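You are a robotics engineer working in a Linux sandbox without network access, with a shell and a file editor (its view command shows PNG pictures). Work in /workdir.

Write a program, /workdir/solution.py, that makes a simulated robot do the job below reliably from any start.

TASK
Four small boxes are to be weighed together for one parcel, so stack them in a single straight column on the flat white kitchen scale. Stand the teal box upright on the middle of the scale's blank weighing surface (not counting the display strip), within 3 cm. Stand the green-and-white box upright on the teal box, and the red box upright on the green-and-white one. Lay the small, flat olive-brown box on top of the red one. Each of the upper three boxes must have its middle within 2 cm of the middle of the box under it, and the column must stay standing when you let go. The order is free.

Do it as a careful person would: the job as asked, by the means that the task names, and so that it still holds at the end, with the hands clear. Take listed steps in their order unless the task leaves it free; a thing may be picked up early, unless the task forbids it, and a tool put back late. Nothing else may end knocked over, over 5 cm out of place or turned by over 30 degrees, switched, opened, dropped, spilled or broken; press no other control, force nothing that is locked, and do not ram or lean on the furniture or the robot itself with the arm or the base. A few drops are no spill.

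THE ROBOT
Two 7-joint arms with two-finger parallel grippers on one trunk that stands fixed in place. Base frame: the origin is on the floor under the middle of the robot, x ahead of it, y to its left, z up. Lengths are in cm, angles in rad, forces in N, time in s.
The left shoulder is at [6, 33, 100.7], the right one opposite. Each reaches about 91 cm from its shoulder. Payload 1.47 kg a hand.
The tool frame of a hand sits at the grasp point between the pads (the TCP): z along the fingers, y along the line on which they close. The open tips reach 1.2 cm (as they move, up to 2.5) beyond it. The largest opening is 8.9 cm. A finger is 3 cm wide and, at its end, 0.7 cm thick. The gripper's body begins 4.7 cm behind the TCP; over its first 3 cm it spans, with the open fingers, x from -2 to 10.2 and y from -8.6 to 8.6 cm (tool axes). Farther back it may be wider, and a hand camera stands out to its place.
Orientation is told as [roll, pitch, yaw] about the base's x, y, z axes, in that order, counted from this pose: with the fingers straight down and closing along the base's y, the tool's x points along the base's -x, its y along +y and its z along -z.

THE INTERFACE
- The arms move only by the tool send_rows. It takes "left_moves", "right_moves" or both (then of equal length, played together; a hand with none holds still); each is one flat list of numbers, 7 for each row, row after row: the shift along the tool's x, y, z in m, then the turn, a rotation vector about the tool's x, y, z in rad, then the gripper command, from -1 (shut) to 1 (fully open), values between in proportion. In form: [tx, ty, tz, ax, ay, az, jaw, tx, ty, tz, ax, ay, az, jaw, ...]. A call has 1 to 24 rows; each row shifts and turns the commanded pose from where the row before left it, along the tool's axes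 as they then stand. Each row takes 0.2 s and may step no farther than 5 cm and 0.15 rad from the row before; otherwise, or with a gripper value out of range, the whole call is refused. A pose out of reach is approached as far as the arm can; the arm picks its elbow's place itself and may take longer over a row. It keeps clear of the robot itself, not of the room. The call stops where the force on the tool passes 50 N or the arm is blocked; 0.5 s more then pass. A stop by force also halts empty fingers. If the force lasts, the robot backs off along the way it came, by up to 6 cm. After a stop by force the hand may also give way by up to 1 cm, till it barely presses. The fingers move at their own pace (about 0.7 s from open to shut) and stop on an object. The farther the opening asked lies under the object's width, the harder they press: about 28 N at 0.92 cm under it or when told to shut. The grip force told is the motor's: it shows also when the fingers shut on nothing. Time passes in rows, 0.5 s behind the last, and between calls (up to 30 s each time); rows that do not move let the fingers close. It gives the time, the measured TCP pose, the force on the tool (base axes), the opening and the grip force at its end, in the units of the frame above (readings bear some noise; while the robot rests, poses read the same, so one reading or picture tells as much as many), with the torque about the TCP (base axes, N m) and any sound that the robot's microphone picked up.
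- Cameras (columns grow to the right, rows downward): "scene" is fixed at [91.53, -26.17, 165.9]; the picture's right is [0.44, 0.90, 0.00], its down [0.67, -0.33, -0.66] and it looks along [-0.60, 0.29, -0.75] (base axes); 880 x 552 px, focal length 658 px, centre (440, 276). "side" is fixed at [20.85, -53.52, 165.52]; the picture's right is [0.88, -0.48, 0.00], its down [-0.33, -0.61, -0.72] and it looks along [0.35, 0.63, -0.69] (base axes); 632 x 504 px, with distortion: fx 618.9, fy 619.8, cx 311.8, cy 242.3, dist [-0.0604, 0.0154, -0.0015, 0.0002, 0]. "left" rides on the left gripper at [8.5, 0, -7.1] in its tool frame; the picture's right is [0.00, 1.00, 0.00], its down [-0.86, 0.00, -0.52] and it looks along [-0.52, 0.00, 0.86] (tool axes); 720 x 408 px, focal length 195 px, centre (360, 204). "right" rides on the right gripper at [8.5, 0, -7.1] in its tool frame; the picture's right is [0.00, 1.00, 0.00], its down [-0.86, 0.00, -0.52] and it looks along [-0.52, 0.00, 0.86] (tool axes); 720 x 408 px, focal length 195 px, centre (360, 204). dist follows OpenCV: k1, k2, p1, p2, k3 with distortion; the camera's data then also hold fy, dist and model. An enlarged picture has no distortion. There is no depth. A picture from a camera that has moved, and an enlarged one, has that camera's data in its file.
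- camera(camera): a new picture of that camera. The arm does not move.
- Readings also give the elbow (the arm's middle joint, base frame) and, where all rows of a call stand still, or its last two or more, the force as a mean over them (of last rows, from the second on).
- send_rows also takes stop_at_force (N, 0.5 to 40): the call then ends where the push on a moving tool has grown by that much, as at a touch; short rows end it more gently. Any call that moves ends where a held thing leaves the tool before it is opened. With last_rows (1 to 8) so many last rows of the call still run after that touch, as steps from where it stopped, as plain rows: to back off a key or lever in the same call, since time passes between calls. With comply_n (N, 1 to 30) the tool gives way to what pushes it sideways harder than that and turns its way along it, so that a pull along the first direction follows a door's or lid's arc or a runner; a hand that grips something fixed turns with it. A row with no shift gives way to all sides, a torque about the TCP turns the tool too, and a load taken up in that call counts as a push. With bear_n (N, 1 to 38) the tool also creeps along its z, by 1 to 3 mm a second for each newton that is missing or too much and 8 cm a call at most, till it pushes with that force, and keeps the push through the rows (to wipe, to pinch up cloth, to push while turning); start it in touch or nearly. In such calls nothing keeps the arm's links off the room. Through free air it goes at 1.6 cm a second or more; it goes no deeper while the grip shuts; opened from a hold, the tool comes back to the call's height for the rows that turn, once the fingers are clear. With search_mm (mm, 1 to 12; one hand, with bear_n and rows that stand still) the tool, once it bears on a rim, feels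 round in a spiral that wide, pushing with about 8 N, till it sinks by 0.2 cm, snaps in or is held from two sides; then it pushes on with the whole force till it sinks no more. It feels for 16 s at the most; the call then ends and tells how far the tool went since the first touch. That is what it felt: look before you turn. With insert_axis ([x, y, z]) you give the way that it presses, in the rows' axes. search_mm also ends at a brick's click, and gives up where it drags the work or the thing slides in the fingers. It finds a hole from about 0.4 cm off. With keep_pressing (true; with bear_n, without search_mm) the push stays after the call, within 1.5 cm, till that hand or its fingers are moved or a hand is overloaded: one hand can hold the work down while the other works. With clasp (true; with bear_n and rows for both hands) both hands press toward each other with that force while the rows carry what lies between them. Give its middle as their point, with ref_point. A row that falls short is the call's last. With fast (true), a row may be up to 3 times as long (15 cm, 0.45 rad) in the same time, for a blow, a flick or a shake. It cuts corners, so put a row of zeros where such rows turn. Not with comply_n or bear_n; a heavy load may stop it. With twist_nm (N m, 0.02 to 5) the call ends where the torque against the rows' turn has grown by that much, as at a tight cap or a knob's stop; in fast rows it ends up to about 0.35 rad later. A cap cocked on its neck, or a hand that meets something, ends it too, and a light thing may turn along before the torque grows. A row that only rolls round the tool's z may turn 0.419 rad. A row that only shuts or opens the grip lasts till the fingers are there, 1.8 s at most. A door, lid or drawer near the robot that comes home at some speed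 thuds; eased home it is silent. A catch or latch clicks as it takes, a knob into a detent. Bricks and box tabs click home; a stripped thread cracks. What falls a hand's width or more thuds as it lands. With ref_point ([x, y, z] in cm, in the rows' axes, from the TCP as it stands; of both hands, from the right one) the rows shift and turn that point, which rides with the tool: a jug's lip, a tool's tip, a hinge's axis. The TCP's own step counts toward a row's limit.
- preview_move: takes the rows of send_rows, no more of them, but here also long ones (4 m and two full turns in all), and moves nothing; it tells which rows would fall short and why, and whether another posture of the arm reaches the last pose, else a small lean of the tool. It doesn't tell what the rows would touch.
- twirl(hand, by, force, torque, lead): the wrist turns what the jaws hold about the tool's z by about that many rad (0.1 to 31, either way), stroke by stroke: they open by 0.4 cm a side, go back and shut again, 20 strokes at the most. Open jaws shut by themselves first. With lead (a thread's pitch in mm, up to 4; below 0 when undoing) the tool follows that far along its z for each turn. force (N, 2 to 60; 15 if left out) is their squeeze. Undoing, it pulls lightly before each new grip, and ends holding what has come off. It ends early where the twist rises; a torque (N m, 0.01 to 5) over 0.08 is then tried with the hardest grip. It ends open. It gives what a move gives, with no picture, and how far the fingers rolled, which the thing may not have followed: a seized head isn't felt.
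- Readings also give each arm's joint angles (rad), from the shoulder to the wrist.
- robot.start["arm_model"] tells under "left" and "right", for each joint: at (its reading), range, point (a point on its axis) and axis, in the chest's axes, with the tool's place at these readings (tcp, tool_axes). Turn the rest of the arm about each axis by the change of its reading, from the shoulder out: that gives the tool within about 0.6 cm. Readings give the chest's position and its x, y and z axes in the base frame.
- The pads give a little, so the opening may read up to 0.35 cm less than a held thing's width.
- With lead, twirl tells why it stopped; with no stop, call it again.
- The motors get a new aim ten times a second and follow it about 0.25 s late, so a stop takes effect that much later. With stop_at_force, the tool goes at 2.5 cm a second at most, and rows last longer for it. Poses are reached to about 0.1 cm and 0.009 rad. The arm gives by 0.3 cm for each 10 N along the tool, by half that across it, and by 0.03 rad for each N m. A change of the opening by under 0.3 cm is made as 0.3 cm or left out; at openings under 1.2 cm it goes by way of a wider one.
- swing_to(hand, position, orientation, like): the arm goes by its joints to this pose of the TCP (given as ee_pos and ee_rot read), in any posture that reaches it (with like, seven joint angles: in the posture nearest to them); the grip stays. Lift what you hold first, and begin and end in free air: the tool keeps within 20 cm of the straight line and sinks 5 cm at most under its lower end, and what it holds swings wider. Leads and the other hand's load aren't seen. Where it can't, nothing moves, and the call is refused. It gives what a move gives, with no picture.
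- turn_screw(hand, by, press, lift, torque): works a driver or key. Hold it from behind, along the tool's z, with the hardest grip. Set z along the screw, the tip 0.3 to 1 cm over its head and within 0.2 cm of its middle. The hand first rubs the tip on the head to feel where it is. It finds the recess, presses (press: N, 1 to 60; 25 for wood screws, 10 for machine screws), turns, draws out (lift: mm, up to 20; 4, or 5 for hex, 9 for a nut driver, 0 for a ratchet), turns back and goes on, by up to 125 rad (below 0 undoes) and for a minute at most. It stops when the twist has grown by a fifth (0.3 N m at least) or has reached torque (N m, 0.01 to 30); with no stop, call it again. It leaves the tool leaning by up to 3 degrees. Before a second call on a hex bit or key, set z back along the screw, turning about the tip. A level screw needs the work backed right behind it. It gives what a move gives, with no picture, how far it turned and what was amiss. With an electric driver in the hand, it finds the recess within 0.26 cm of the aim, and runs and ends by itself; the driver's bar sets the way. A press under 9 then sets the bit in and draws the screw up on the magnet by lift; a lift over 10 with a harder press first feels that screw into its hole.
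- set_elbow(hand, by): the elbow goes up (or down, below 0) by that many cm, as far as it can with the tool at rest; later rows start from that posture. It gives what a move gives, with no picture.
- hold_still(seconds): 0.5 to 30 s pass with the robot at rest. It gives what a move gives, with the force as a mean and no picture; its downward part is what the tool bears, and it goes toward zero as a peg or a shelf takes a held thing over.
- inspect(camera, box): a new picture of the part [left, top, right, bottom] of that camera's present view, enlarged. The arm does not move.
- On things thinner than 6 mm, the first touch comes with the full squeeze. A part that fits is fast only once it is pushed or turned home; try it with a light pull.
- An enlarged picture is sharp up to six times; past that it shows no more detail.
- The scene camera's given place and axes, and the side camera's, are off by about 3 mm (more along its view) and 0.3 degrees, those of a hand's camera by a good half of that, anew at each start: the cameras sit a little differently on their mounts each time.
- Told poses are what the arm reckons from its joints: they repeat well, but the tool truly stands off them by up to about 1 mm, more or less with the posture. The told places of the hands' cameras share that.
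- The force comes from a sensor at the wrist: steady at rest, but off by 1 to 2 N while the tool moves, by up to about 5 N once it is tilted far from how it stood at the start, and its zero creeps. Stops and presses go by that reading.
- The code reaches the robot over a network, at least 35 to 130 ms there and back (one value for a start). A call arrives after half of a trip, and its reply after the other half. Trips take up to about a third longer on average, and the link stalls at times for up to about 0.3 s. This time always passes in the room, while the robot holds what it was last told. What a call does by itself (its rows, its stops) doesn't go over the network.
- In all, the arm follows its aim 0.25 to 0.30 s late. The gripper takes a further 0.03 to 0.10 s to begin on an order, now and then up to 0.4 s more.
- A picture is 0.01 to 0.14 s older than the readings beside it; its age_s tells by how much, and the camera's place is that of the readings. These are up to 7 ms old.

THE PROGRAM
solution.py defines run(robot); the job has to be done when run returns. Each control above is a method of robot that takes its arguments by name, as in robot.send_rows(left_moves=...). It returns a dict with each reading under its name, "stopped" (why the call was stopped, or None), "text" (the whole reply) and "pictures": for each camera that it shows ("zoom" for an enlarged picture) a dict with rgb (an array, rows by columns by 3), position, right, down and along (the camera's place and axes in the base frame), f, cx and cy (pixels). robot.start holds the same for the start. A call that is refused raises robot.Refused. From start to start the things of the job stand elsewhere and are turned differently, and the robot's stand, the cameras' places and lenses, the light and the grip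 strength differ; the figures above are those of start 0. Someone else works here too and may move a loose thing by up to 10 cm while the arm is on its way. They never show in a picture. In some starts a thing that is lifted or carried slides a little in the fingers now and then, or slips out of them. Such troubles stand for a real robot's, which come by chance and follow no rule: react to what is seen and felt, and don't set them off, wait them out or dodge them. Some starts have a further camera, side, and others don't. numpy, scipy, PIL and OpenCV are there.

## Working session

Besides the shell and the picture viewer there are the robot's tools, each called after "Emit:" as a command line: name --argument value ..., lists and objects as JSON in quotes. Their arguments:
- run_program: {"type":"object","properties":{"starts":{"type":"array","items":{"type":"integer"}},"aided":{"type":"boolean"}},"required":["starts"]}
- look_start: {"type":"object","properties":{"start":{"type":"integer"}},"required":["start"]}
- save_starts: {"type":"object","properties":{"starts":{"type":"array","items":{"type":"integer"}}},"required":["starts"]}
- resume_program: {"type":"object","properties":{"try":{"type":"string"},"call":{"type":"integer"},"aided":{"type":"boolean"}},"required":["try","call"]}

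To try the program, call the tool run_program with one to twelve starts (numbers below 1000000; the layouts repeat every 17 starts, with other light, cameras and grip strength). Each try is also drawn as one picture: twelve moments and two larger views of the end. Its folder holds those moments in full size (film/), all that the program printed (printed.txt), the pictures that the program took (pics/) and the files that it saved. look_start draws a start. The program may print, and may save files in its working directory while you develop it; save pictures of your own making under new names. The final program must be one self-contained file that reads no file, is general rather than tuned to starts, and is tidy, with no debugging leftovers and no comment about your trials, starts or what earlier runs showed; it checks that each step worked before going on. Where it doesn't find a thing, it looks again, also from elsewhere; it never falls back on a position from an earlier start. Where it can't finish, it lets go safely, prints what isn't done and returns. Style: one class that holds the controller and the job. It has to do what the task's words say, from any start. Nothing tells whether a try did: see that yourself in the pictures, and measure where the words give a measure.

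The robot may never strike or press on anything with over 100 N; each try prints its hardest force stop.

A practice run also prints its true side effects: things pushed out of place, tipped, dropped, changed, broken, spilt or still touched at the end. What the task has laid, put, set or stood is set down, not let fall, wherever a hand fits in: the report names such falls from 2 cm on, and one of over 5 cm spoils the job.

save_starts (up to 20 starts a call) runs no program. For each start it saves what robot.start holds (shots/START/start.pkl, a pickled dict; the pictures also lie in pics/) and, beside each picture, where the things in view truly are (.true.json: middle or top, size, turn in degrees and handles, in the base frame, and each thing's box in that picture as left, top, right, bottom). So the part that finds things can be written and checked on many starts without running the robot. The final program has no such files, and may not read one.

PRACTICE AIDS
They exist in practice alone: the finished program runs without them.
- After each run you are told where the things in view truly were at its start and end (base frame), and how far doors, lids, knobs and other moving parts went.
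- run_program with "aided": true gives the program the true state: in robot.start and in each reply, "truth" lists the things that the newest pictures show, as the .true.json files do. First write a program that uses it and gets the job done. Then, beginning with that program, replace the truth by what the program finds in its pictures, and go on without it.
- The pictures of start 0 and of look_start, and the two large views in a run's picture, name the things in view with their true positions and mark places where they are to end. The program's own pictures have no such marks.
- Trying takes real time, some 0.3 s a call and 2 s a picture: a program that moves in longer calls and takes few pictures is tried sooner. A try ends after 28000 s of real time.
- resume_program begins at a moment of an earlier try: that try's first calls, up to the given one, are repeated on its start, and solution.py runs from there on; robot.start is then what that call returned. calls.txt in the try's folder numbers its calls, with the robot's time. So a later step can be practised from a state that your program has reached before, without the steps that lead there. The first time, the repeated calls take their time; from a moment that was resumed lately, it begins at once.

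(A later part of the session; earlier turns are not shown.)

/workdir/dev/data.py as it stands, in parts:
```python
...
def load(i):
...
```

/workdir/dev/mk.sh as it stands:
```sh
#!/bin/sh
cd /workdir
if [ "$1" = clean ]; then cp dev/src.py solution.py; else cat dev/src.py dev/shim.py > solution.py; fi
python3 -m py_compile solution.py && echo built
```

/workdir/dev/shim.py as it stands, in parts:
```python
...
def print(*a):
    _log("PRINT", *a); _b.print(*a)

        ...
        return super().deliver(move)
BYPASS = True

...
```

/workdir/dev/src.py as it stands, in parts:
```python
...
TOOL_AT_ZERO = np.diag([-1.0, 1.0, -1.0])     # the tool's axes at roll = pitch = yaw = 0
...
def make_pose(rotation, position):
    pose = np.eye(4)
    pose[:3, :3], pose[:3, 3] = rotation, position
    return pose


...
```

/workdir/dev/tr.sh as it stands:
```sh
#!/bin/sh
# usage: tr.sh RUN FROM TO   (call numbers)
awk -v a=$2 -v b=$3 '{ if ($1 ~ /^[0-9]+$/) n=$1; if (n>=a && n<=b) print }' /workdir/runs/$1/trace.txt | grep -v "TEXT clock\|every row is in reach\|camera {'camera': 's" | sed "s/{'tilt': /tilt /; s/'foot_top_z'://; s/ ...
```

```bash
cd /workdir && dev/tr.sh 007_start6 40 70 170 | grep -v "     red\|     olive\|TRUE tooth\|     teal\|TRUE jar"; cat runs/007_start6/calls.txt | head -5; sed -i 's/^BYPASS = True/BYPASS = True\nSQUEEZE = 1.0\nMOST_MOVES = 6/' dev/shim.py; dev/mk.sh
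```

```text
40 right 1 {} t=54.5 [59.31 -3.25 96.84] [ 0.    0.21 -1.57] [-0.3 -0.3 -0.1] 2.96 16.2  
41 camera {'camera': 'right'} t=None
42 right 6 {} t=56.2 [ 59.34  -3.26 104.13] [ 0.01  0.21 -1.57] [-0.1  0.3  0.3] 2.39 0.1 STOP stopped in row 6 (right hand): the held thing left the tool; the commanded 
PRINT The green box has slipped out of the fingers.
43 right 1 {} t=57.5 [ 59.34  -3.24 104.11] [ 0.    0.21 -1.57] [-0.1 -0.2 -0.4] 5.41 0.1  
44 right 4 {} t=59.0 [ 59.37  -3.26 107.1 ] [ 0.    0.21 -1.57] [ 0.   0.  -0.4] 5.41 0.2  
45 hold_still left 0 {'seconds': 1.0} t=60.6 [ 28.24  55.95 107.69] [-0.    0.    1.74] [0.  0.2 0. ] 8.89 0.0  
45 hold_still right 0 {'seconds': 1.0} t=60.6 [ 59.36  -3.27 107.1 ] [ 0.    0.21 -1.57] [ 0.   0.  -0.4] 5.41 0.1  
46 camera {'camera': 'left'} t=None
47 camera {'camera': 'right'} t=None
  SEEN counter 92.00 scale [ 50.33 -19.    93.8 ] up[0. 0. 1.] yaw0 unseen set() built 1 cpu 0.8
      green [59.39 -2.83 95.5 ] up[0. 0. 1.] yaw90
      TRUE jelly [59.4, -2.7, 95.5] -90.0 tilt 0,  [92.0, 99.0]}
      TRUE jelly [61.6, 11.0, 95.5] 0.0 tilt 0,  [92.0, 99.0]}
50 camera {'camera': 'right'} t=None
  SEEN counter 92.00 scale [ 50.33 -19.    93.8 ] up[0. 0. 1.] yaw0 unseen set() built 1 cpu 0.8
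      green [59.4  -2.83 95.5 ] up[0. 0. 1.] yaw90
      TRUE jelly [59.4, -2.7, 95.5] -90.0 tilt 0,  [92.0, 99.0]}
      TRUE jelly [61.6, 11.0, 95.5] 0.0 tilt 0,  [92.0, 99.0]}
  MOVE green right lean 12 w 3.0 open 5.6 rel 5.6 cost 0.1 stack [ 49.68 -18.7  104.8 ] up[-0. -0.  1.] yaw-11 cpu 0.3
54 right 1 {} t=65.1 [ 59.37  -3.27 107.1 ] [ 0.    0.21 -1.57] [ 0.   0.  -0.4] 5.67 0.0  
56 right 3 {} t=66.5 [ 59.37  -3.09 103.8 ] [ 0.    0.21 -1.57] [-0.2  0.  -0.4] 5.67 0.0  
57 camera {'camera': 'right'} t=None
  SEEN counter 92.00 scale [ 50.33 -19.    93.8 ] up[0. 0. 1.] yaw0 unseen set() built 1 cpu 0.8
      green [59.41 -2.81 95.5 ] up[0. 0. 1.] yaw90
      TRUE jelly [59.4, -2.7, 95.5] -90.0 tilt 0,  [92.0, 99.0]}
      TRUE jelly [61.6, 11.0, 95.5] 0.0 tilt 0,  [92.0, 99.0]}
60 right 3 {} t=69.0 [ 59.42  -3.12 103.39] [ 0.    0.21 -1.56] [-0.2 -0.2 -0.3] 5.67 0.1  
61 right 14 {F: 4.0} t=72.5 [59.4  -3.09 96.79] [ 0.    0.21 -1.56] [-0.1 -0.2  0.2] 5.67 0.0  
62 camera {'camera': 'right'} t=None
  HELD green [ 0.17  0.   -0.08  0.    0.03 -0.  ] 0.99
63 right 1 {} t=74.6 [59.4  -3.11 96.81] [ 0.    0.21 -1.56] [-0.1 -0.3  0. ] 2.96 16.1  
64 camera {'camera': 'right'} t=None
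65 right 6 {} t=76.5 [ 59.4   -3.19 104.24] [-0.    0.2  -1.57] [ 0.  -0.1 -0.5] 2.39 0.0 STOP stopped in row 6 (right hand): the held thing left the tool; the commanded 
PRINT The green box has slipped out of the fingers.
66 right 1 {} t=77.8 [ 59.38  -3.15 104.23] [-0.    0.2  -1.56] [-0.1 -0.2 -0.7] 5.41 0.0  
67 right 4 {} t=79.3 [ 59.46  -3.21 107.2 ] [-0.    0.2  -1.56] [ 0.2  0.  -0.4] 5.41 0.1  
68 hold_still left 0 {'seconds': 1.0} t=80.9 [ 28.24  55.95 107.69] [-0.    0.    1.74] [0.  0.  0.1] 8.89 0.2  
68 hold_still right 0 {'seconds': 1.0} t=80.9 [ 59.45  -3.21 107.25] [-0.    0.2  -1.56] [ 0.1  0.  -0.4] 5.41 0.1  
69 camera {'camera': 'left'} t=None
70 camera {'camera': 'right'} t=None
1 4.0 s preview_move
2 8.7 s send_rows
3 9.2 s preview_move
4 9.6 s preview_move
5 15.1 s send_rows
built
```

Emit:
run_program --starts '[3,4,6,2]' --aided true

```text
start 3: the program ran to its end; ended at 363 s after 360 calls; force stops 0; side effects: none; picture: runs/008_start3/film.png
truly, at the start (base frame, cm): jar lid box middle [55.6, 2.5, 95.7], turned -90.0 degrees; kitchen scale pan top [55.2, -19.0, 93.8], turned 90.0 degrees; jelly powder box middle [68.2, 0.7, 95.5], turned -90.0 degrees; jelly powder box middle [68.3, 9.6, 95.5], turned 0.0 degrees; toothpick box middle [50.1, 17.0, 93.2], turned -90.0 degrees; chilled dough ball middle [60.0, 32.0, 95.2], turned -90.0 degrees; stirring spoon middle [48.5, 36.0, 160.3], turned 170.0 degrees; chilled dough ball middle [62.0, 38.5, 95.2], turned -90.0 degrees; pastry board middle [60.0, 38.0, 92.8], turned -88.0 degrees; kitchen scale middle [57.0, -19.0, 92.9], turned 90.0 degrees
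truly, at the end (base frame, cm): jar lid box middle [55.2, -18.9, 97.5], turned 180.0 degrees; jelly powder box middle [55.4, -18.9, 104.8], turned -180.0 degrees; jelly powder box middle [55.3, -19.0, 111.8], turned 0.0 degrees; toothpick box middle [56.5, -6.0, 93.2], turned -147.0 degrees; teaspoon middle [50.0, 60.0, 92.3], turned -20.0 degrees; chilled dough ball middle [60.0, 45.0, 95.2], turned -90.0 degrees; pastry board middle [60.0, 38.0, 92.8], turned -88.0 degrees; chilled dough ball middle [62.0, 38.5, 95.2], turned -90.0 degrees; chilled dough ball middle [60.0, 32.0, 95.2], turned -90.0 degrees; dinner bun middle [54.2, 88.9, 94.5]
truly, parts that move: kitchen scale tare button slides from 0 (shut) to 2 (open) mm: -0 at the start, -0 to -0 on the way, -0 at the end
The green box does not sit right; lifting it to try again.
The green box does not sit right; lifting it to try again.
The green box does not sit right; lifting it to try again.
The green box does not sit right; lifting it to try again.
The green box does not sit right; lifting it to try again.
The green box does not sit right; lifting it to try again.
The green box does not sit right; lifting it to try again.
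The green box does not sit right; lifting it to try again.
The green box does not sit right; lifting it to try again.
The green box does not sit right; lifting it to try again.
The green box does not sit right; lifting it to try again.
The green box does not sit right; lifting it to try again.
The green box does not sit right; lifting it to try again.
The green box does not sit right; lifting it to try again.
The green box does not sit right; lifting it to try again.
The green box does not sit right; lifting it to try again.
The green box does not sit right; lifting it to try again.
The green box does not sit right; lifting it to try again.
The green box does not sit right; lifting it to try again.
The green box does not sit right; lifting it to try again.
The green box does not sit right; lifting it to try again.
The green box does not sit right; lifting it to try again.
The green box does not sit right; lifting it to try again.
The green box does not sit right; lifting it to try again.
The olive box has slipped out of the fingers.
Cannot finish: too many attempts
Not in place: olive
clock 363.0 calls 360

start 4: the program ran to its end; ended at 172 s after 163 calls; force stops 0; side effects: none; picture: runs/008_start4/film.png
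truly, at the start (base frame, cm): jar lid box middle [43.7, 6.4, 95.7], turned -90.0 degrees; kitchen scale pan top [50.2, -9.0, 93.8], turned 90.0 degrees; jelly powder box middle [64.3, 16.4, 95.5], turned -90.0 degrees; jelly powder box middle [56.4, 29.0, 95.5], turned 0.0 degrees; toothpick box middle [39.7, 41.1, 93.2], turned -90.0 degrees; kitchen scale middle [52.0, -9.0, 92.9], turned 90.0 degrees; kitchen scale tare button middle [60.6, -3.5, 93.9], slid to -0.0 (shut 0.0, open 0.2); chilled dough ball middle [55.0, 42.0, 95.2], turned -90.0 degrees
truly, at the end (base frame, cm): jar lid box middle [50.2, -9.3, 97.5], turned 134.0 degrees; kitchen scale pan top [50.2, -9.0, 93.8], turned 90.0 degrees; jelly powder box middle [49.7, -9.0, 104.8], turned -46.0 degrees; jelly powder box middle [49.6, -9.2, 111.8], turned -47.0 degrees; toothpick box middle [39.7, 41.1, 93.2], turned -90.0 degrees; teaspoon middle [45.0, 70.0, 92.3], turned -20.0 degrees; chilled dough ball middle [55.0, 55.0, 95.2], turned -90.0 degrees; pastry board middle [55.0, 48.0, 92.8], turned -88.0 degrees; chilled dough ball middle [57.0, 48.5, 95.2], turned -90.0 degrees; chilled dough ball middle [55.0, 42.0, 95.2], turned -90.0 degrees
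truly, parts that move: kitchen scale tare button slides from 0 (shut) to 2 (open) mm: -0 at the start, -0 to -0 on the way, -0 at the end
The column has changed.
The red box does not sit right; lifting it to try again.
The red box has slipped out of the fingers.
The red box has slipped out of the fingers.
The red box is not as it was last seen; planning again.
Cannot finish: too many attempts
Not in place: green, red, olive
clock 172.5 calls 163

start 6: the program ran to its end; ended at 163 s after 147 calls; force stops 0; side effects: none; picture: runs/008_start6/film.png
truly, at the start (base frame, cm): jar lid box middle [66.6, -1.8, 95.7], turned -90.0 degrees; kitchen scale pan top [50.2, -19.0, 93.8], turned 90.0 degrees; jelly powder box middle [59.4, -2.8, 95.5], turned -90.0 degrees; jelly powder box middle [61.6, 11.0, 95.5], turned 0.0 degrees; toothpick box middle [47.8, 9.1, 93.2], turned -90.0 degrees; kitchen scale middle [52.0, -19.0, 92.9], turned 90.0 degrees; kitchen scale tare button middle [60.6, -13.5, 93.9], slid to -0.0 (shut 0.0, open 0.2); stirring spoon middle [43.5, 36.0, 160.3], turned 170.0 degrees; chilled dough ball middle [55.0, 32.0, 95.2], turned -90.0 degrees; chilled dough ball middle [57.0, 38.5, 95.2], turned -90.0 degrees; pastry board middle [55.0, 38.0, 92.8], turned -88.0 degrees; pie plate middle [74.0, -17.0, 93.2], turned -90.0 degrees
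truly, at the end (base frame, cm): jar lid box middle [50.4, -18.8, 97.5], turned 0.0 degrees; kitchen scale pan top [50.2, -19.0, 93.8], turned 90.0 degrees; jelly powder box middle [49.8, -18.9, 104.8], turned -179.0 degrees; jelly powder box middle [49.8, -18.9, 111.8], turned 1.0 degrees; toothpick box middle [50.0, -19.0, 116.5], turned -179.0 degrees; teaspoon middle [45.0, 60.0, 92.3], turned -20.0 degrees; chilled dough ball middle [55.0, 45.0, 95.2], turned -90.0 degrees; pastry board middle [55.0, 38.0, 92.8], turned -88.0 degrees; chilled dough ball middle [57.0, 38.5, 95.2], turned -90.0 degrees; chilled dough ball middle [55.0, 32.0, 95.2], turned -90.0 degrees; dinner bun middle [49.2, 88.9, 94.5]
truly, parts that move: kitchen scale tare button slides from 0 (shut) to 2 (open) mm: -0 at the start, -0 to -0 on the way, -0 at the end
The olive box has slipped out of the fingers.
The olive box is not as it was last seen; planning again.
Cannot finish: too many attempts
Not in place: none, but not confirmed
clock 163.0 calls 147

start 2: the program ran to its end; ended at 144 s after 124 calls; force stops 0; side effects: none; picture: runs/008_start2/film.png
truly, at the start (base frame, cm): jar lid box middle [43.8, 6.8, 95.7], turned -90.0 degrees; kitchen scale pan top [55.2, -14.0, 93.8], turned 90.0 degrees; jelly powder box middle [66.4, 1.9, 95.5], turned -90.0 degrees; jelly powder box middle [70.0, 17.6, 95.5], turned 0.0 degrees; toothpick box middle [45.5, 24.4, 93.2], turned -90.0 degrees; chilled dough ball middle [60.0, 37.0, 95.2], turned -90.0 degrees; pastry board middle [60.0, 43.0, 92.8], turned -88.0 degrees; chilled dough ball middle [62.0, 43.5, 95.2], turned -90.0 degrees; kitchen scale middle [57.0, -14.0, 92.9], turned 90.0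 degrees
truly, at the end (base frame, cm): jar lid box middle [55.4, -14.0, 97.5], turned 150.0 degrees; kitchen scale pan top [55.2, -14.0, 93.8], turned 90.0 degrees; jelly powder box middle [55.4, -14.1, 104.8], turned -30.0 degrees; jelly powder box middle [55.4, -14.1, 111.8], turned -30.0 degrees; toothpick box middle [55.4, -14.1, 116.5], turned -30.0 degrees; teaspoon middle [50.0, 65.0, 92.3], turned -20.0 degrees; chilled dough ball middle [60.0, 50.0, 95.2], turned -90.0 degrees; pastry board middle [60.0, 43.0, 92.8], turned -88.0 degrees; chilled dough ball middle [62.0, 43.5, 95.2], turned -90.0 degrees; chilled dough ball middle [60.0, 37.0, 95.2], turned -90.0 degrees
truly, parts that move: kitchen scale tare button slides from 0 (shut) to 2 (open) mm: -0 at the start, -0 to -0 on the way, -0 at the end
The teal box is not as it was last seen; planning again.
Done: the four boxes stand in one column on the scale.
clock 143.3 calls 124
```

```bash
cd /workdir && cat > dev/slides.py <<'EOF'
import pickle,glob,numpy as np,sys
sys.path.insert(0,'dev')
from src import *
np.set_printoptions(precision=1,suppress=True,linewidth=200)
for d in sorted(glob.glob('runs/'+sys.argv[1]+'*')):
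    start,reps=pickle.load(open(d+'/replies.pkl','rb'))
    print(d)
    last=None
    for n,name,k,r,st in reps:
        L=st['load']
        if not L or k['camera']!=L['hand']: continue
        h=L['hand']; rd=st['readings']
        T=make_pose(Rotation.from_euler('xyz',rd[h+'_ee_rot']).as_matrix()@TOOL_AT_ZERO,rd[h+'_ee_pos'])
        e=(T@L['pose'])[:3,3]
        tr=r['truth']; tr=tr['things'] if isinstance(tr,dict) else tr
        key={'teal':'jar','green':'jelly','red':'jelly','olive':'tooth'}[L['name']]
        c=[x for x in tr if x['name'].startswith(key)]
        if not c: print(n,'none'); continue
        x=min(c,key=lambda x:np.linalg.norm(np.array(x['centre'])-e))
        dv=np.array(x['centre'])-e
        line=f"{L['name']} {h[0]} base{dv} tool{dv@T[:3,:3]} tilt {x['tilt']} w {rd[h+'_gripper_width']} F {rd[h+'_grasp_force']}"
        if last is None or last[0]!=L['name'] or np.linalg.norm(last[1]-dv@T[:3,:3])>0.25 or abs(last[2]-x['tilt'])>1: print('  ',n,rd['clock'],line)
        last=(L['name'],dv@T[:3,:3],x['tilt'])
EOF
python3 dev/slides.py 008; grep "left the tool" runs/008_*/trace.txt | grep -v "TEXT\|TRUE" | cut -c1-180; grep -h "sound\|thud" runs/00[78]*/trace.txt | head -3 | cut -c1-300; dev/tr.sh 008_start4 30 135 150 | grep -v "     olive\|TRUE tooth"
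```

```text
runs/008_start2
   23 27.7 teal r base[ 0.  -0.   0.1] tool[-0.   0.  -0.1] tilt 0 w 3.92 F 22.2
   52 65.3 green l base[0.1 0.  0. ] tool[-0.  -0.1 -0. ] tilt 0 w 2.97 F 23.2
   56 70.1 green l base[ 0.1  0.  -0.3] tool[-0.1 -0.   0.3] tilt 1 w 2.9 F 23.3
   78 91.1 red l base[ 0.1 -0.   0. ] tool[0.1 0.  0.1] tilt 0 w 2.97 F 22.7
   105 120.6 olive l base[ 0.  -0.   0.1] tool[ 0. -0. -0.] tilt 0 w 4.41 F 21.9
   109 127.7 olive l base[ 0.1  0.  -0.4] tool[-0.2 -0.1  0.4] tilt 4 w 4.41 F 22.3
runs/008_start3
   14 20.1 teal r base[ 0.  -0.2  0.1] tool[-0.2  0.  -0.1] tilt 0 w 3.92 F 20.8
   41 52.1 green r base[ 0.  -0.1  0. ] tool[-0.1  0.  -0.1] tilt 0 w 2.96 F 20.7
   45 58.0 green r base[ 0.   0.  -2.5] tool[-1.3 -0.   2.2] tilt 0 w 2.92 F 20.8
   282 280.8 green r base[-0.1 -0.   0. ] tool[-0.1 -0.  -0. ] tilt 0 w 2.92 F 21.9
   308 308.2 red r base[-0.1  0.   0. ] tool[-0.1 -0.  -0. ] tilt 0 w 2.92 F 22.5
   335 338.7 olive r base[ 0.1 -0.   0.1] tool[-0.   0.1 -0.1] tilt 0 w 4.4 F 21.3
runs/008_start4
   14 20.7 teal r base[-0.   0.3  0.1] tool[ 0.3 -0.  -0.1] tilt 0 w 3.92 F 18.9
   43 56.4 green l base[0.  0.1 0. ] tool[-0.1 -0.  -0. ] tilt 0 w 2.95 F 19.5
   47 61.7 green l base[-0.1  0.1 -0.4] tool[-0.2  0.   0.4] tilt 1 w 2.92 F 19.0
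   70 82.6 red l base[0. 0. 0.] tool[ 0. -0.  0.] tilt 0 w 2.92 F 19.9
   81 94.3 red l base[ 0.1  0.  -0.7] tool[-0.2 -0.   0.6] tilt 2 w 2.92 F 19.5
   114 130.5 red r base[ 0.1 -0.   0. ] tool[0.1 0.  0. ] tilt 0 w 2.92 F 18.3
runs/008_start6
   14 24.3 teal r base[ 0.2 -0.   0.1] tool[0.2 0.  0. ] tilt 0 w 7.33 F 24.5
   18 30.1 teal r base[ 0.   0.1 -0.6] tool[-0.2  0.   0.6] tilt 0 w 7.33 F 25.0
   41 53.0 green r base[0.1 0.2 0. ] tool[0.2 0.1 0. ] tilt 0 w 2.91 F 24.8
   45 59.1 green r base[ 0.3 -0.1 -0.4] tool[0.2 0.1 0.4] tilt 0 w 2.91 F 24.7
   67 81.1 red r base[ 0.2 -0.   0. ] tool[0.2 0.  0.1] tilt 0 w 2.91 F 25.5
   71 87.2 red r base[ 0.2 -0.1 -0.3] tool[0.1 0.1 0.3] tilt 0 w 2.91 F 24.9
   94 109.9 olive r base[0.1 0.4 0.1] tool[0.4 0.1 0. ] tilt 0 w 4.39 F 23.4
runs/008_start3/trace.txt:338 send_rows right 18 {} t=344.4 [ 55.55  -8.93 116.54] [-0.    0.41 -2.66] [-1.2  0.4 -1.3] 3.44 0.0 STOP stopped in row 13 (right hand): the held thing
runs/008_start4/trace.txt:88 send_rows left 7 {} t=104.5 [ 49.23   9.92 104.58] [ 0.    0.43 -3.14] [0.4 0.5 0.3] 1.96 0.0 STOP stopped in row 7 (left hand): the held thing left th
runs/008_start4/trace.txt:115 send_rows right 6 {} t=132.2 [ 51.29   9.78 103.93] [ 0.    0.21 -3.05] [ 0.2 -0.4 -0.4] 2.04 0.0 STOP stopped in row 6 (right hand): the held thing l
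runs/008_start6/trace.txt:95 send_rows right 6 {} t=111.8 [ 47.73   8.31 102.66] [ 0.    0.21 -1.57] [-0.2 -0.1 -0.8] 3.43 0.1 STOP stopped in row 6 (right hand): the held thing le
31 right 19 {} t=43.8 [ 28.22 -55.89 107.65] [-0.    0.   -1.75] [0.3 0.  0. ] 6.65 0.0  
  MOVE green left lean 12 w 3.0 open 5.6 rel 5.6 cost 0.3 stack [ 50.    -9.04 104.8 ] up[0. 0. 1.] yaw134 cpu 1.1
33 left 1 {} t=45.6 [ 28.35  55.97 107.7 ] [0.   0.   1.74] [0. 0. 0.] 5.59 0.0  
35 left 15 {} t=49.5 [ 63.65  16.4  103.81] [0.   0.21 1.56] [0.  0.2 0.3] 5.59 0.0  
36 camera {'camera': 'left'} t=None
  SEEN counter 92.00 scale [50.  -9.  93.8] up[0. 0. 1.] yaw0 unseen set() built 1 cpu 0.8
      teal [50.   -9.04 97.55] up[-0. -0.  1.] yaw-46
      green [64.21 16.26 95.5 ] up[0. 0. 1.] yaw90
      red [56.14 27.96 95.5 ] up[0. 0. 1.] yaw0
      TRUE jar lid box [50.2, -9.3, 97.5] 134.0 tilt 0,  [93.8, 101.3]}
      TRUE jelly [64.3, 16.4, 95.5] -90.0 tilt 0,  [92.0, 99.0]}
      TRUE jelly [56.4, 29.0, 95.5] 0.0 tilt 0,  [92.0, 99.0]}
39 left 3 {} t=51.8 [ 64.17  16.41 103.34] [0.   0.21 1.56] [0.2 0.  0.3] 5.59 0.2  
40 left 14 {F: 4.0} t=55.2 [64.09 16.46 96.79] [0.   0.21 1.56] [0.1 0.2 0. ] 5.59 0.1  
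41 camera {'camera': 'left'} t=None
  HELD green [-0.1  -0.    0.71 -0.    0.16  0.  ] 0.94
42 left 1 {} t=56.4 [64.08 16.46 96.8 ] [0.   0.21 1.57] [0.1 0.2 0. ] 2.95 19.5  
43 camera {'camera': 'left'} t=None
44 left 6 {} t=58.2 [ 64.16  16.46 104.26] [0.   0.21 1.57] [ 0.3  0.3 -0.9] 2.95 18.8  
46 left 13 {} t=61.7 [ 49.66  -8.94 108.9 ] [0.01 0.21 2.33] [ 0.3  0.2 -1. ] 2.92 19.0  
47 camera {'camera': 'left'} t=None
  SEEN counter 92.00 scale [50.  -9.  93.8] up[0. 0. 1.] yaw0 unseen set() built 1 cpu 0.5
      teal [50.   -9.04 97.55] up[-0. -0.  1.] yaw-46
      green [64.22 16.26 95.5 ] up[0. 0. 1.] yaw90
      red [56.11 28.69 95.5 ] up[0. 0. 1.] yaw0
      TRUE jar lid box [50.2, -9.3, 97.5] 134.0 tilt 0,  [93.8, 101.3]}
      TRUE jelly [49.7, -9.0, 107.2] -46.0 tilt 1,  [103.6, 110.8]}
      TRUE jelly [56.4, 29.0, 95.5] 0.0 tilt 0,  [92.0, 99.0]}
  HELD green [-0.43  0.    1.15 -0.    0.12 -0.  ] 1.00
50 left 2 {} t=63.5 [ 49.68  -8.94 108.8 ] [0.01 0.21 2.33] [ 0.3  0.2 -0.8] 2.92 18.5  
51 left 5 {F: 3.0} t=65.0 [ 49.62  -8.96 106.97] [0.01 0.21 2.33] [-0.3  0.2 -0.7] 2.92 19.4  
52 left 22 {F: 2.5} t=67.3 [ 49.64  -8.88 106.51] [0.01 0.21 2.33] [0.2 0.2 0.8] 2.92 19.0 STOP stopped in row 9 (left hand): the force on the tool ch
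53 camera {'camera': 'left'} t=None
  HELD green [-0.41  0.    1.11 -0.    0.11  0.  ] 1.00
54 left 1 {} t=68.6 [ 49.64  -8.87 106.51] [0.01 0.21 2.33] [0.1 0.1 0.3] 5.56 0.0  
55 left 5 {} t=70.2 [ 49.59  -8.95 112.94] [0.01 0.21 2.33] [-0.2  0.  -0.1] 5.56 0.0  
56 camera {'camera': 'left'} t=None
  SEEN counter 92.00 scale [50.  -9.  93.8] up[0. 0. 1.] yaw0 unseen set() built 2 cpu 0.7
      teal [50.   -9.04 97.55] up[-0. -0.  1.] yaw-46
      green [ 49.77  -9.02 104.8 ] up[-0. -0.  1.] yaw134
      red [56.15 28.76 95.5 ] up[0. 0. 1.] yaw0
      TRUE jar lid box [50.2, -9.3, 97.5] 134.0 tilt 0,  [93.8, 101.3]}
      TRUE jelly [49.7, -9.0, 104.8] -46.0 tilt 0,  [101.3, 108.3]}
      TRUE jelly [56.4, 29.0, 95.5] 0.0 tilt 0,  [92.0, 99.0]}
  MOVE red left lean 24 w 3.0 open 4.4 rel 5.6 cost 1.3 stack [ 49.77  -9.02 111.8 ] up[-0. -0.  1.] yaw-46 cpu 0.4
60 left 1 {} t=72.6 [ 49.57  -8.94 112.9 ] [-0.    0.21  2.33] [0.  0.5 0.3] 4.37 0.1  
62 left 12 {} t=75.8 [ 55.43  28.67 104.17] [ 0.01  0.42 -3.14] [0.1 0.2 0.3] 4.37 0.1  
63 camera {'camera': 'left'} t=None
  SEEN counter 92.00 scale [50.  -9.  93.8] up[0. 0. 1.] yaw0 unseen set() built 2 cpu 0.7
      teal [50.   -9.04 97.55] up[-0. -0.  1.] yaw-46
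      green [ 49.77  -9.02 104.8 ] up[-0. -0.  1.] yaw134
      red [56.36 28.93 95.5 ] up[0. 0. 1.] yaw-0
      TRUE jar lid box [50.2, -9.3, 97.5] 134.0 tilt 0,  [93.8, 101.3]}
      TRUE jelly [49.7, -9.0, 104.8] -46.0 tilt 0,  [101.3, 108.3]}
      TRUE jelly [56.4, 29.0, 95.5] 0.0 tilt 0,  [92.0, 99.0]}
66 left 3 {} t=78.0 [ 55.67  28.86 104.2 ] [ 0.    0.42 -3.14] [0.  0.3 0.3] 4.37 0.1  
67 left 15 {F: 4.0} t=81.5 [55.71 28.86 97.  ] [ 0.    0.42 -3.14] [0.4 0.2 0.2] 4.37 0.1  
68 camera {'camera': 'left'} t=None
  HELD red [0.47 0.   0.82 0.   0.07 0.  ] 0.83
69 left 1 {} t=82.6 [55.7  28.86 97.02] [ 0.01  0.42 -3.14] [0.  0.5 0.5] 2.92 19.9  
70 camera {'camera': 'left'} t=None
71 left 6 {} t=84.4 [ 55.65  28.91 104.54] [ 0.    0.42 -3.14] [ 0.   0.4 -0.9] 2.92 19.7  
73 left 17 {} t=88.8 [ 49.2   -8.63 116.05] [0.   0.43 2.33] [ 0.3  0.3 -0.9] 2.92 20.3  
74 camera {'camera': 'left'} t=None
  SEEN counter 92.00 scale [50.  -9.  93.8] up[0. 0. 1.] yaw0 unseen set() built 1 cpu 0.5
      teal [51.1  -8.96 97.55] up[-0. -0.  1.] yaw-48
      green [ 49.12  -9.03 104.8 ] up[-0. -0.  1.] yaw134
      red [56.36 28.93 95.5 ] up[0. 0. 1.] yaw-0
      TRUE jar lid box [50.2, -9.3, 97.5] 134.0 tilt 0,  [93.8, 101.3]}
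      TRUE jelly [49.7, -9.0, 104.8] -46.0 tilt 0,  [101.3, 108.3]}
      TRUE jelly [49.7, -9.2, 114.5] -46.0 tilt 1,  [111.0, 118.1]}
  HELD red [ 0.43 -0.    0.85  0.    0.03 -0.  ] 0.80
PRINT The column has changed.
77 camera {'camera': 'left'} t=None
78 left 2 {} t=90.7 [ 49.21  -8.6  116.03] [0.   0.43 2.33] [ 0.1  0.3 -0.9] 2.92 20.1  
80 left 10 {} t=94.3 [ 49.27   9.89 104.49] [ 0.    0.43 -3.14] [ 0.3  0.2 -0.7] 2.92 19.5  
81 camera {'camera': 'left'} t=None
  SEEN counter 92.00 scale [50.  -9.  93.8] up[0. 0. 1.] yaw0 unseen set() built 1 cpu 0.7
      teal [51.1  -8.96 97.55] up[-0. -0.  1.] yaw-48
      green [ 49.61  -9.07 104.8 ] up[-0. -0.  1.] yaw133
      red [56.36 28.93 95.5 ] up[0. 0. 1.] yaw-0
      TRUE jar lid box [50.2, -9.3, 97.5] 134.0 tilt 0,  [93.8, 101.3]}
      TRUE jelly [49.7, -9.0, 104.8] -46.0 tilt 0,  [101.3, 108.3]}
      TRUE jelly [50.0, 9.9, 102.3] 0.0 tilt 2,  [98.6, 105.9]}
  HELD red [-0.49 -0.    1.24 -0.    0.01  0.  ] 0.87
84 left 2 {} t=97.0 [ 49.27   9.9  104.47] [ 0.    0.43 -3.14] [ 0.3  0.1 -0.6] 2.92 19.5  
85 left 17 {F: 3.0} t=101.0 [49.26  9.91 97.97] [ 0.    0.43 -3.14] [ 0.4  0.  -0.4] 2.92 20.0  
86 left 22 {F: 2.5} t=102.5 [49.27  9.9  97.83] [ 0.    0.43 -3.14] [0.2 0.1 1. ] 2.92 19.6 STOP stopped in row 5 (left hand): the force on the tool c
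87 camera {'camera': 'left'} t=None
  HELD red [-0.55  0.    1.23 -0.    0.01  0.  ] 0.88
PRINT The red box does not sit right; lifting it to try again.
88 left 7 {} t=104.5 [ 49.23   9.92 104.58] [ 0.    0.43 -3.14] [0.4 0.5 0.3] 1.96 0.0 STOP stopped in row 7 (left hand): the held thing left the tool
90 left 2 {} t=105.5 [ 49.36   9.92 104.51] [ 0.    0.42 -3.14] [0.  0.  0.4] 1.96 0.0  
PRINT The red box has slipped out of the fingers.
91 left 1 {} t=106.6 [ 49.33  10.02 104.48] [ 0.    0.42 -3.14] [0.2 0.1 0.4] 4.96 0.1  
92 left 4 {} t=108.0 [ 49.31   9.96 107.54] [ 0.    0.42 -3.14] [0.1 0.3 0.2] 4.96 0.1  
93 hold_still left 0 {'seconds': 1.0} t=109.5 [ 49.32   9.98 107.52] [ 0.    0.42 -3.14] [0.2 0.3 0.3] 4.96 0.2  
93 hold_still right 0 {'seconds': 1.0} t=109.5 [ 28.22 -55.9  107.64] [-0.    0.   -1.75] [ 0.1 -0.2 -0.1] 6.65 0.2  
94 camera {'camera': 'left'} t=None
95 camera {'camera': 'right'} t=None
  SEEN counter 92.00 scale [50.  -9.  93.8] up[0. 0. 1.] yaw0 unseen set() built 2 cpu 1.3
      teal [49.99 -8.76 97.55] up[-0. -0.  1.] yaw-45
      green [ 49.61  -9.07 104.8 ] up[-0. -0.  1.] yaw133
      red [51.24  9.92 95.5 ] up[0. 0. 1.] yaw5
      TRUE jar lid box [50.2, -9.3, 97.5] 134.0 tilt 0,  [93.8, 101.3]}
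      TRUE jelly [49.7, -9.0, 104.8] -46.0 tilt 0,  [101.3, 108.3]}
      TRUE jelly [51.3, 10.0, 95.5] 5.0 tilt 0,  [92.0, 99.0]}
98 camera {'camera': 'left'} t=None
  SEEN counter 92.00 scale [50.  -9.  93.8] up[0. 0. 1.] yaw0 unseen set() built 2 cpu 0.8
      teal [49.99 -8.76 97.55] up[-0. -0.  1.] yaw-45
      green [ 49.61  -9.07 104.8 ] up[-0. -0.  1.] yaw133
      red [51.24  9.92 95.5 ] up[0. 0. 1.] yaw5
      TRUE jar lid box [50.2, -9.3, 97.5] 134.0 tilt 0,  [93.8, 101.3]}
      TRUE jelly [49.7, -9.0, 104.8] -46.0 tilt 0,  [101.3, 108.3]}
      TRUE jelly [51.3, 10.0, 95.5] 5.0 tilt 0,  [92.0, 99.0]}
102 left 16 {} t=116.5 [ 28.28  55.93 107.77] [0.   0.   1.74] [ 0.  -0.1  0.1] 4.96 0.1  
  MOVE red right lean 12 w 3.0 open 5.6 rel 5.6 cost 0.4 stack [ 49.61  -9.07 111.8 ] up[-0. -0.  1.] yaw-47 cpu 1.2
104 right 1 {} t=118.2 [ 28.22 -55.91 107.64] [-0.    0.   -1.75] [ 0.  -0.4  0. ] 5.56 0.1  
106 right 21 {} t=123.6 [ 51.27   9.86 103.84] [ 0.    0.21 -3.05] [ 0.1 -0.3 -0.2] 5.56 0.1  
107 camera {'camera': 'right'} t=None
  SEEN counter 92.00 scale [50.  -9.  93.8] up[0. 0. 1.] yaw0 unseen set() built 2 cpu 0.8
      teal [49.99 -8.76 97.55] up[-0. -0.  1.] yaw-45
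      green [ 49.61  -9.07 104.8 ] up[-0. -0.  1.] yaw133
      red [51.19  9.86 95.5 ] up[0. 0. 1.] yaw5
      TRUE jar lid box [50.2, -9.3, 97.5] 134.0 tilt 0,  [93.8, 101.3]}
      TRUE jelly [49.7, -9.0, 104.8] -46.0 tilt 0,  [101.3, 108.3]}
      TRUE jelly [51.3, 10.0, 95.5] 5.0 tilt 0,  [92.0, 99.0]}
110 right 3 {} t=125.9 [ 51.3    9.79 103.39] [ 0.    0.21 -3.05] [ 0.3 -0.5  0. ] 5.56 0.0  
111 right 14 {F: 4.0} t=129.2 [51.28  9.73 96.76] [ 0.    0.21 -3.05] [ 0.  -0.5  0.2] 5.56 0.1  
112 camera {'camera': 'right'} t=None
  HELD red [0.41 0.   0.68 0.   0.43 0.  ] 0.90
113 right 1 {} t=130.5 [51.27  9.74 96.8 ] [ 0.    0.21 -3.05] [-0.3 -0.6  0.3] 2.92 18.3  
114 camera {'camera': 'right'} t=None
115 right 6 {} t=132.2 [ 51.29   9.78 103.93] [ 0.    0.21 -3.05] [ 0.2 -0.4 -0.4] 2.04 0.0 STOP stopped in row 6 (right hand): the held thing left th
PRINT The red box has slipped out of the fingers.
116 right 1 {} t=133.4 [ 51.3    9.79 103.89] [ 0.    0.21 -3.05] [-0.1 -0.2  0.1] 5.04 0.0  
117 right 4 {} t=134.7 [ 51.29   9.78 106.89] [ 0.    0.21 -3.05] [-0.1 -0.2 -0.3] 5.04 0.0  
118 hold_still left 0 {'seconds': 1.0} t=136.3 [ 28.32  55.96 107.74] [0.   0.   1.74] [0.  0.1 0.1] 4.96 0.1  
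118 hold_still right 0 {'seconds': 1.0} t=136.3 [ 51.28   9.78 106.94] [ 0.    0.21 -3.05] [-0.1  0.  -0.1] 5.04 0.1  
119 camera {'camera': 'left'} t=None
120 camera {'camera': 'right'} t=None
  SEEN counter 92.00 scale [50.  -9.  93.8] up[0. 0. 1.] yaw0 unseen set() built 2 cpu 1.1
      teal [49.99 -8.76 97.55] up[-0. -0.  1.] yaw-45
      green [ 49.61  -9.07 104.8 ] up[-0. -0.  1.] yaw133
      red [51.44  9.56 95.5 ] up[0. 0. 1.] yaw5
      TRUE jar lid box [50.2, -9.3, 97.5] 134.0 tilt 0,  [93.8, 101.3]}
      TRUE jelly [49.7, -9.0, 104.8] -46.0 tilt 0,  [101.3, 108.3]}
      TRUE jelly [51.5, 9.7, 95.5] 5.0 tilt 0,  [92.0, 99.0]}
123 camera {'camera': 'right'} t=None
  SEEN counter 92.00 scale [50.  -9.  93.8] up[0. 0. 1.] yaw0 unseen set() built 2 cpu 0.9
      teal [49.99 -8.76 97.55] up[-0. -0.  1.] yaw-45
      green [ 49.61  -9.07 104.8 ] up[-0. -0.  1.] yaw133
      red [51.43  9.56 95.5 ] up[0. 0. 1.] yaw5
      TRUE jar lid box [50.2, -9.3, 97.5] 134.0 tilt 0,  [93.8, 101.3]}
      TRUE jelly [49.7, -9.0, 104.8] -46.0 tilt 0,  [101.3, 108.3]}
      TRUE jelly [51.5, 9.7, 95.5] 5.0 tilt 0,  [92.0, 99.0]}
  MOVE red right lean 12 w 3.0 open 5.6 rel 5.6 cost 0.4 stack [ 49.61  -9.07 111.8 ] up[-0. -0.  1.] yaw-47 cpu 0.3
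127 right 1 {} t=140.2 [ 51.28   9.78 106.93] [ 0.    0.21 -3.05] [ 0.  -0.1  0. ] 5.56 0.1  
129 right 3 {} t=141.4 [ 51.11   9.54 103.81] [ 0.    0.21 -3.05] [0.1 0.  0.3] 5.56 0.0  
130 camera {'camera': 'right'} t=None
  SEEN counter 92.00 scale [50.  -9.  93.8] up[0. 0. 1.] yaw0 unseen set() built 2 cpu 0.9
      teal [49.99 -8.76 97.55] up[-0. -0.  1.] yaw-45
      green [ 49.61  -9.07 104.8 ] up[-0. -0.  1.] yaw133
      red [51.37  9.57 95.5 ] up[0. 0. 1.] yaw5
      TRUE jar lid box [50.2, -9.3, 97.5] 134.0 tilt 0,  [93.8, 101.3]}
      TRUE jelly [49.7, -9.0, 104.8] -46.0 tilt 0,  [101.3, 108.3]}
      TRUE jelly [51.5, 9.7, 95.5] 5.0 tilt 0,  [92.0, 99.0]}
133 right 3 {} t=143.8 [ 51.12   9.53 103.42] [ 0.    0.21 -3.05] [ 0.  -0.2  0.1] 5.56 0.1  
134 right 14 {F: 4.0} t=147.1 [51.04  9.55 96.82] [ 0.    0.21 -3.05] [ 0.2 -0.3  0.2] 5.56 0.1  
135 camera {'camera': 'right'} t=None
  HELD red [ 0.75  0.    0.71 -0.    0.37 -0.  ] 0.99
```

```bash
cd /workdir && cat > dev/moved.py <<'EOF'
import pickle,glob,numpy as np,sys
sys.path.insert(0,'dev')
from src import *
np.set_printoptions(precision=1,suppress=True,linewidth=200)
def things(r):
    t=r['truth']; return t['things'] if isinstance(t,dict) else t
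for d in sorted(glob.glob('runs/'+sys.argv[1]+'*')):
    start,reps=pickle.load(open(d+'/replies.pkl','rb'))
    print(d)
    known=[(x['name'],np.array(x.get('centre',x.get('top')))) for x in things(start)]
    for n,name,k,r,st in reps:
        for x in things(r):
            c=np.array(x.get('centre',x.get('top')))
            same=[p for m,p in known if m==x['name']]
            if same and min(np.linalg.norm(p-c) for p in same)>0.8 and c[2]<96 and 'dough' not in x['name']:
                print('  ',n,st['readings']['clock'],x['name'],c,x.get('yaw'),x.get('tilt'),'holding',st['load'] and st['load']['name'])
            known.append((x['name'],c))
EOF
python3 dev/moved.py 007; python3 dev/moved.py 008; python3 -c "
import pickle
s,r=pickle.load(open('/workdir/runs/008_start2/replies.pkl','rb')); print(type(s['truth']), s['truth'] if not isinstance(s['truth'],list) else s['truth'][:2]); print(r[0][3].keys()); print(r[0][3]['text'][:600])"
```

```text
runs/007_start1
runs/007_start2
runs/007_start3
   77 95.0 jelly powder box [60.1 -2.1 95.5] -90.0 0 holding green
   207 234.8 toothpick box [56.4 -6.7 93.2] -150.0 0 holding None
runs/007_start4
   79 87.1 jar lid box [50.1 10.4 95.9] -90.0 2 holding teal
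   336 358.8 toothpick box [41.8 32.6 93.2] -90.0 0 holding None
runs/007_start5
   371 422.5 toothpick box [53.6  9.9 93.4] -14.0 3 holding olive
runs/007_start6
   69 80.9 jelly powder box [59.5 -1.6 95.5] -91.0 0 holding None
runs/008_start2
   7 13.8 jar lid box [46.2 -0.1 95.7] -88.0 0 holding None
runs/008_start3
   106 102.6 jelly powder box [59.9 -2.  95.5] -90.0 1 holding green
   308 308.2 jelly powder box [68.4  8.7 95.5] 0.0 0 holding red
   342 348.8 toothpick box [56.5 -6.  93.2] -147.0 0 holding None
runs/008_start4
   87 102.5 jelly powder box [50.   9.9 95.6] 0.0 2 holding red
   94 109.5 jelly powder box [51.3 10.  95.5] 5.0 0 holding None
runs/008_start6
<class 'list'> [{'name': 'jar lid box', 'centre': [43.8, 6.8, 95.7], 'size': [7.5, 4.0, 7.5], 'yaw': -90.0, 'tilt': 0, 'foot_top_z': [92.0, 99.5]}, {'name': 'kitchen scale pan', 'top': [55.2, -14.0, 93.8], 'size': [14.6, 14.0], 'yaw': 90.0}]
dict_keys(['stopped', 'text', 'taken', 'truth', 'pictures'])
taken
```

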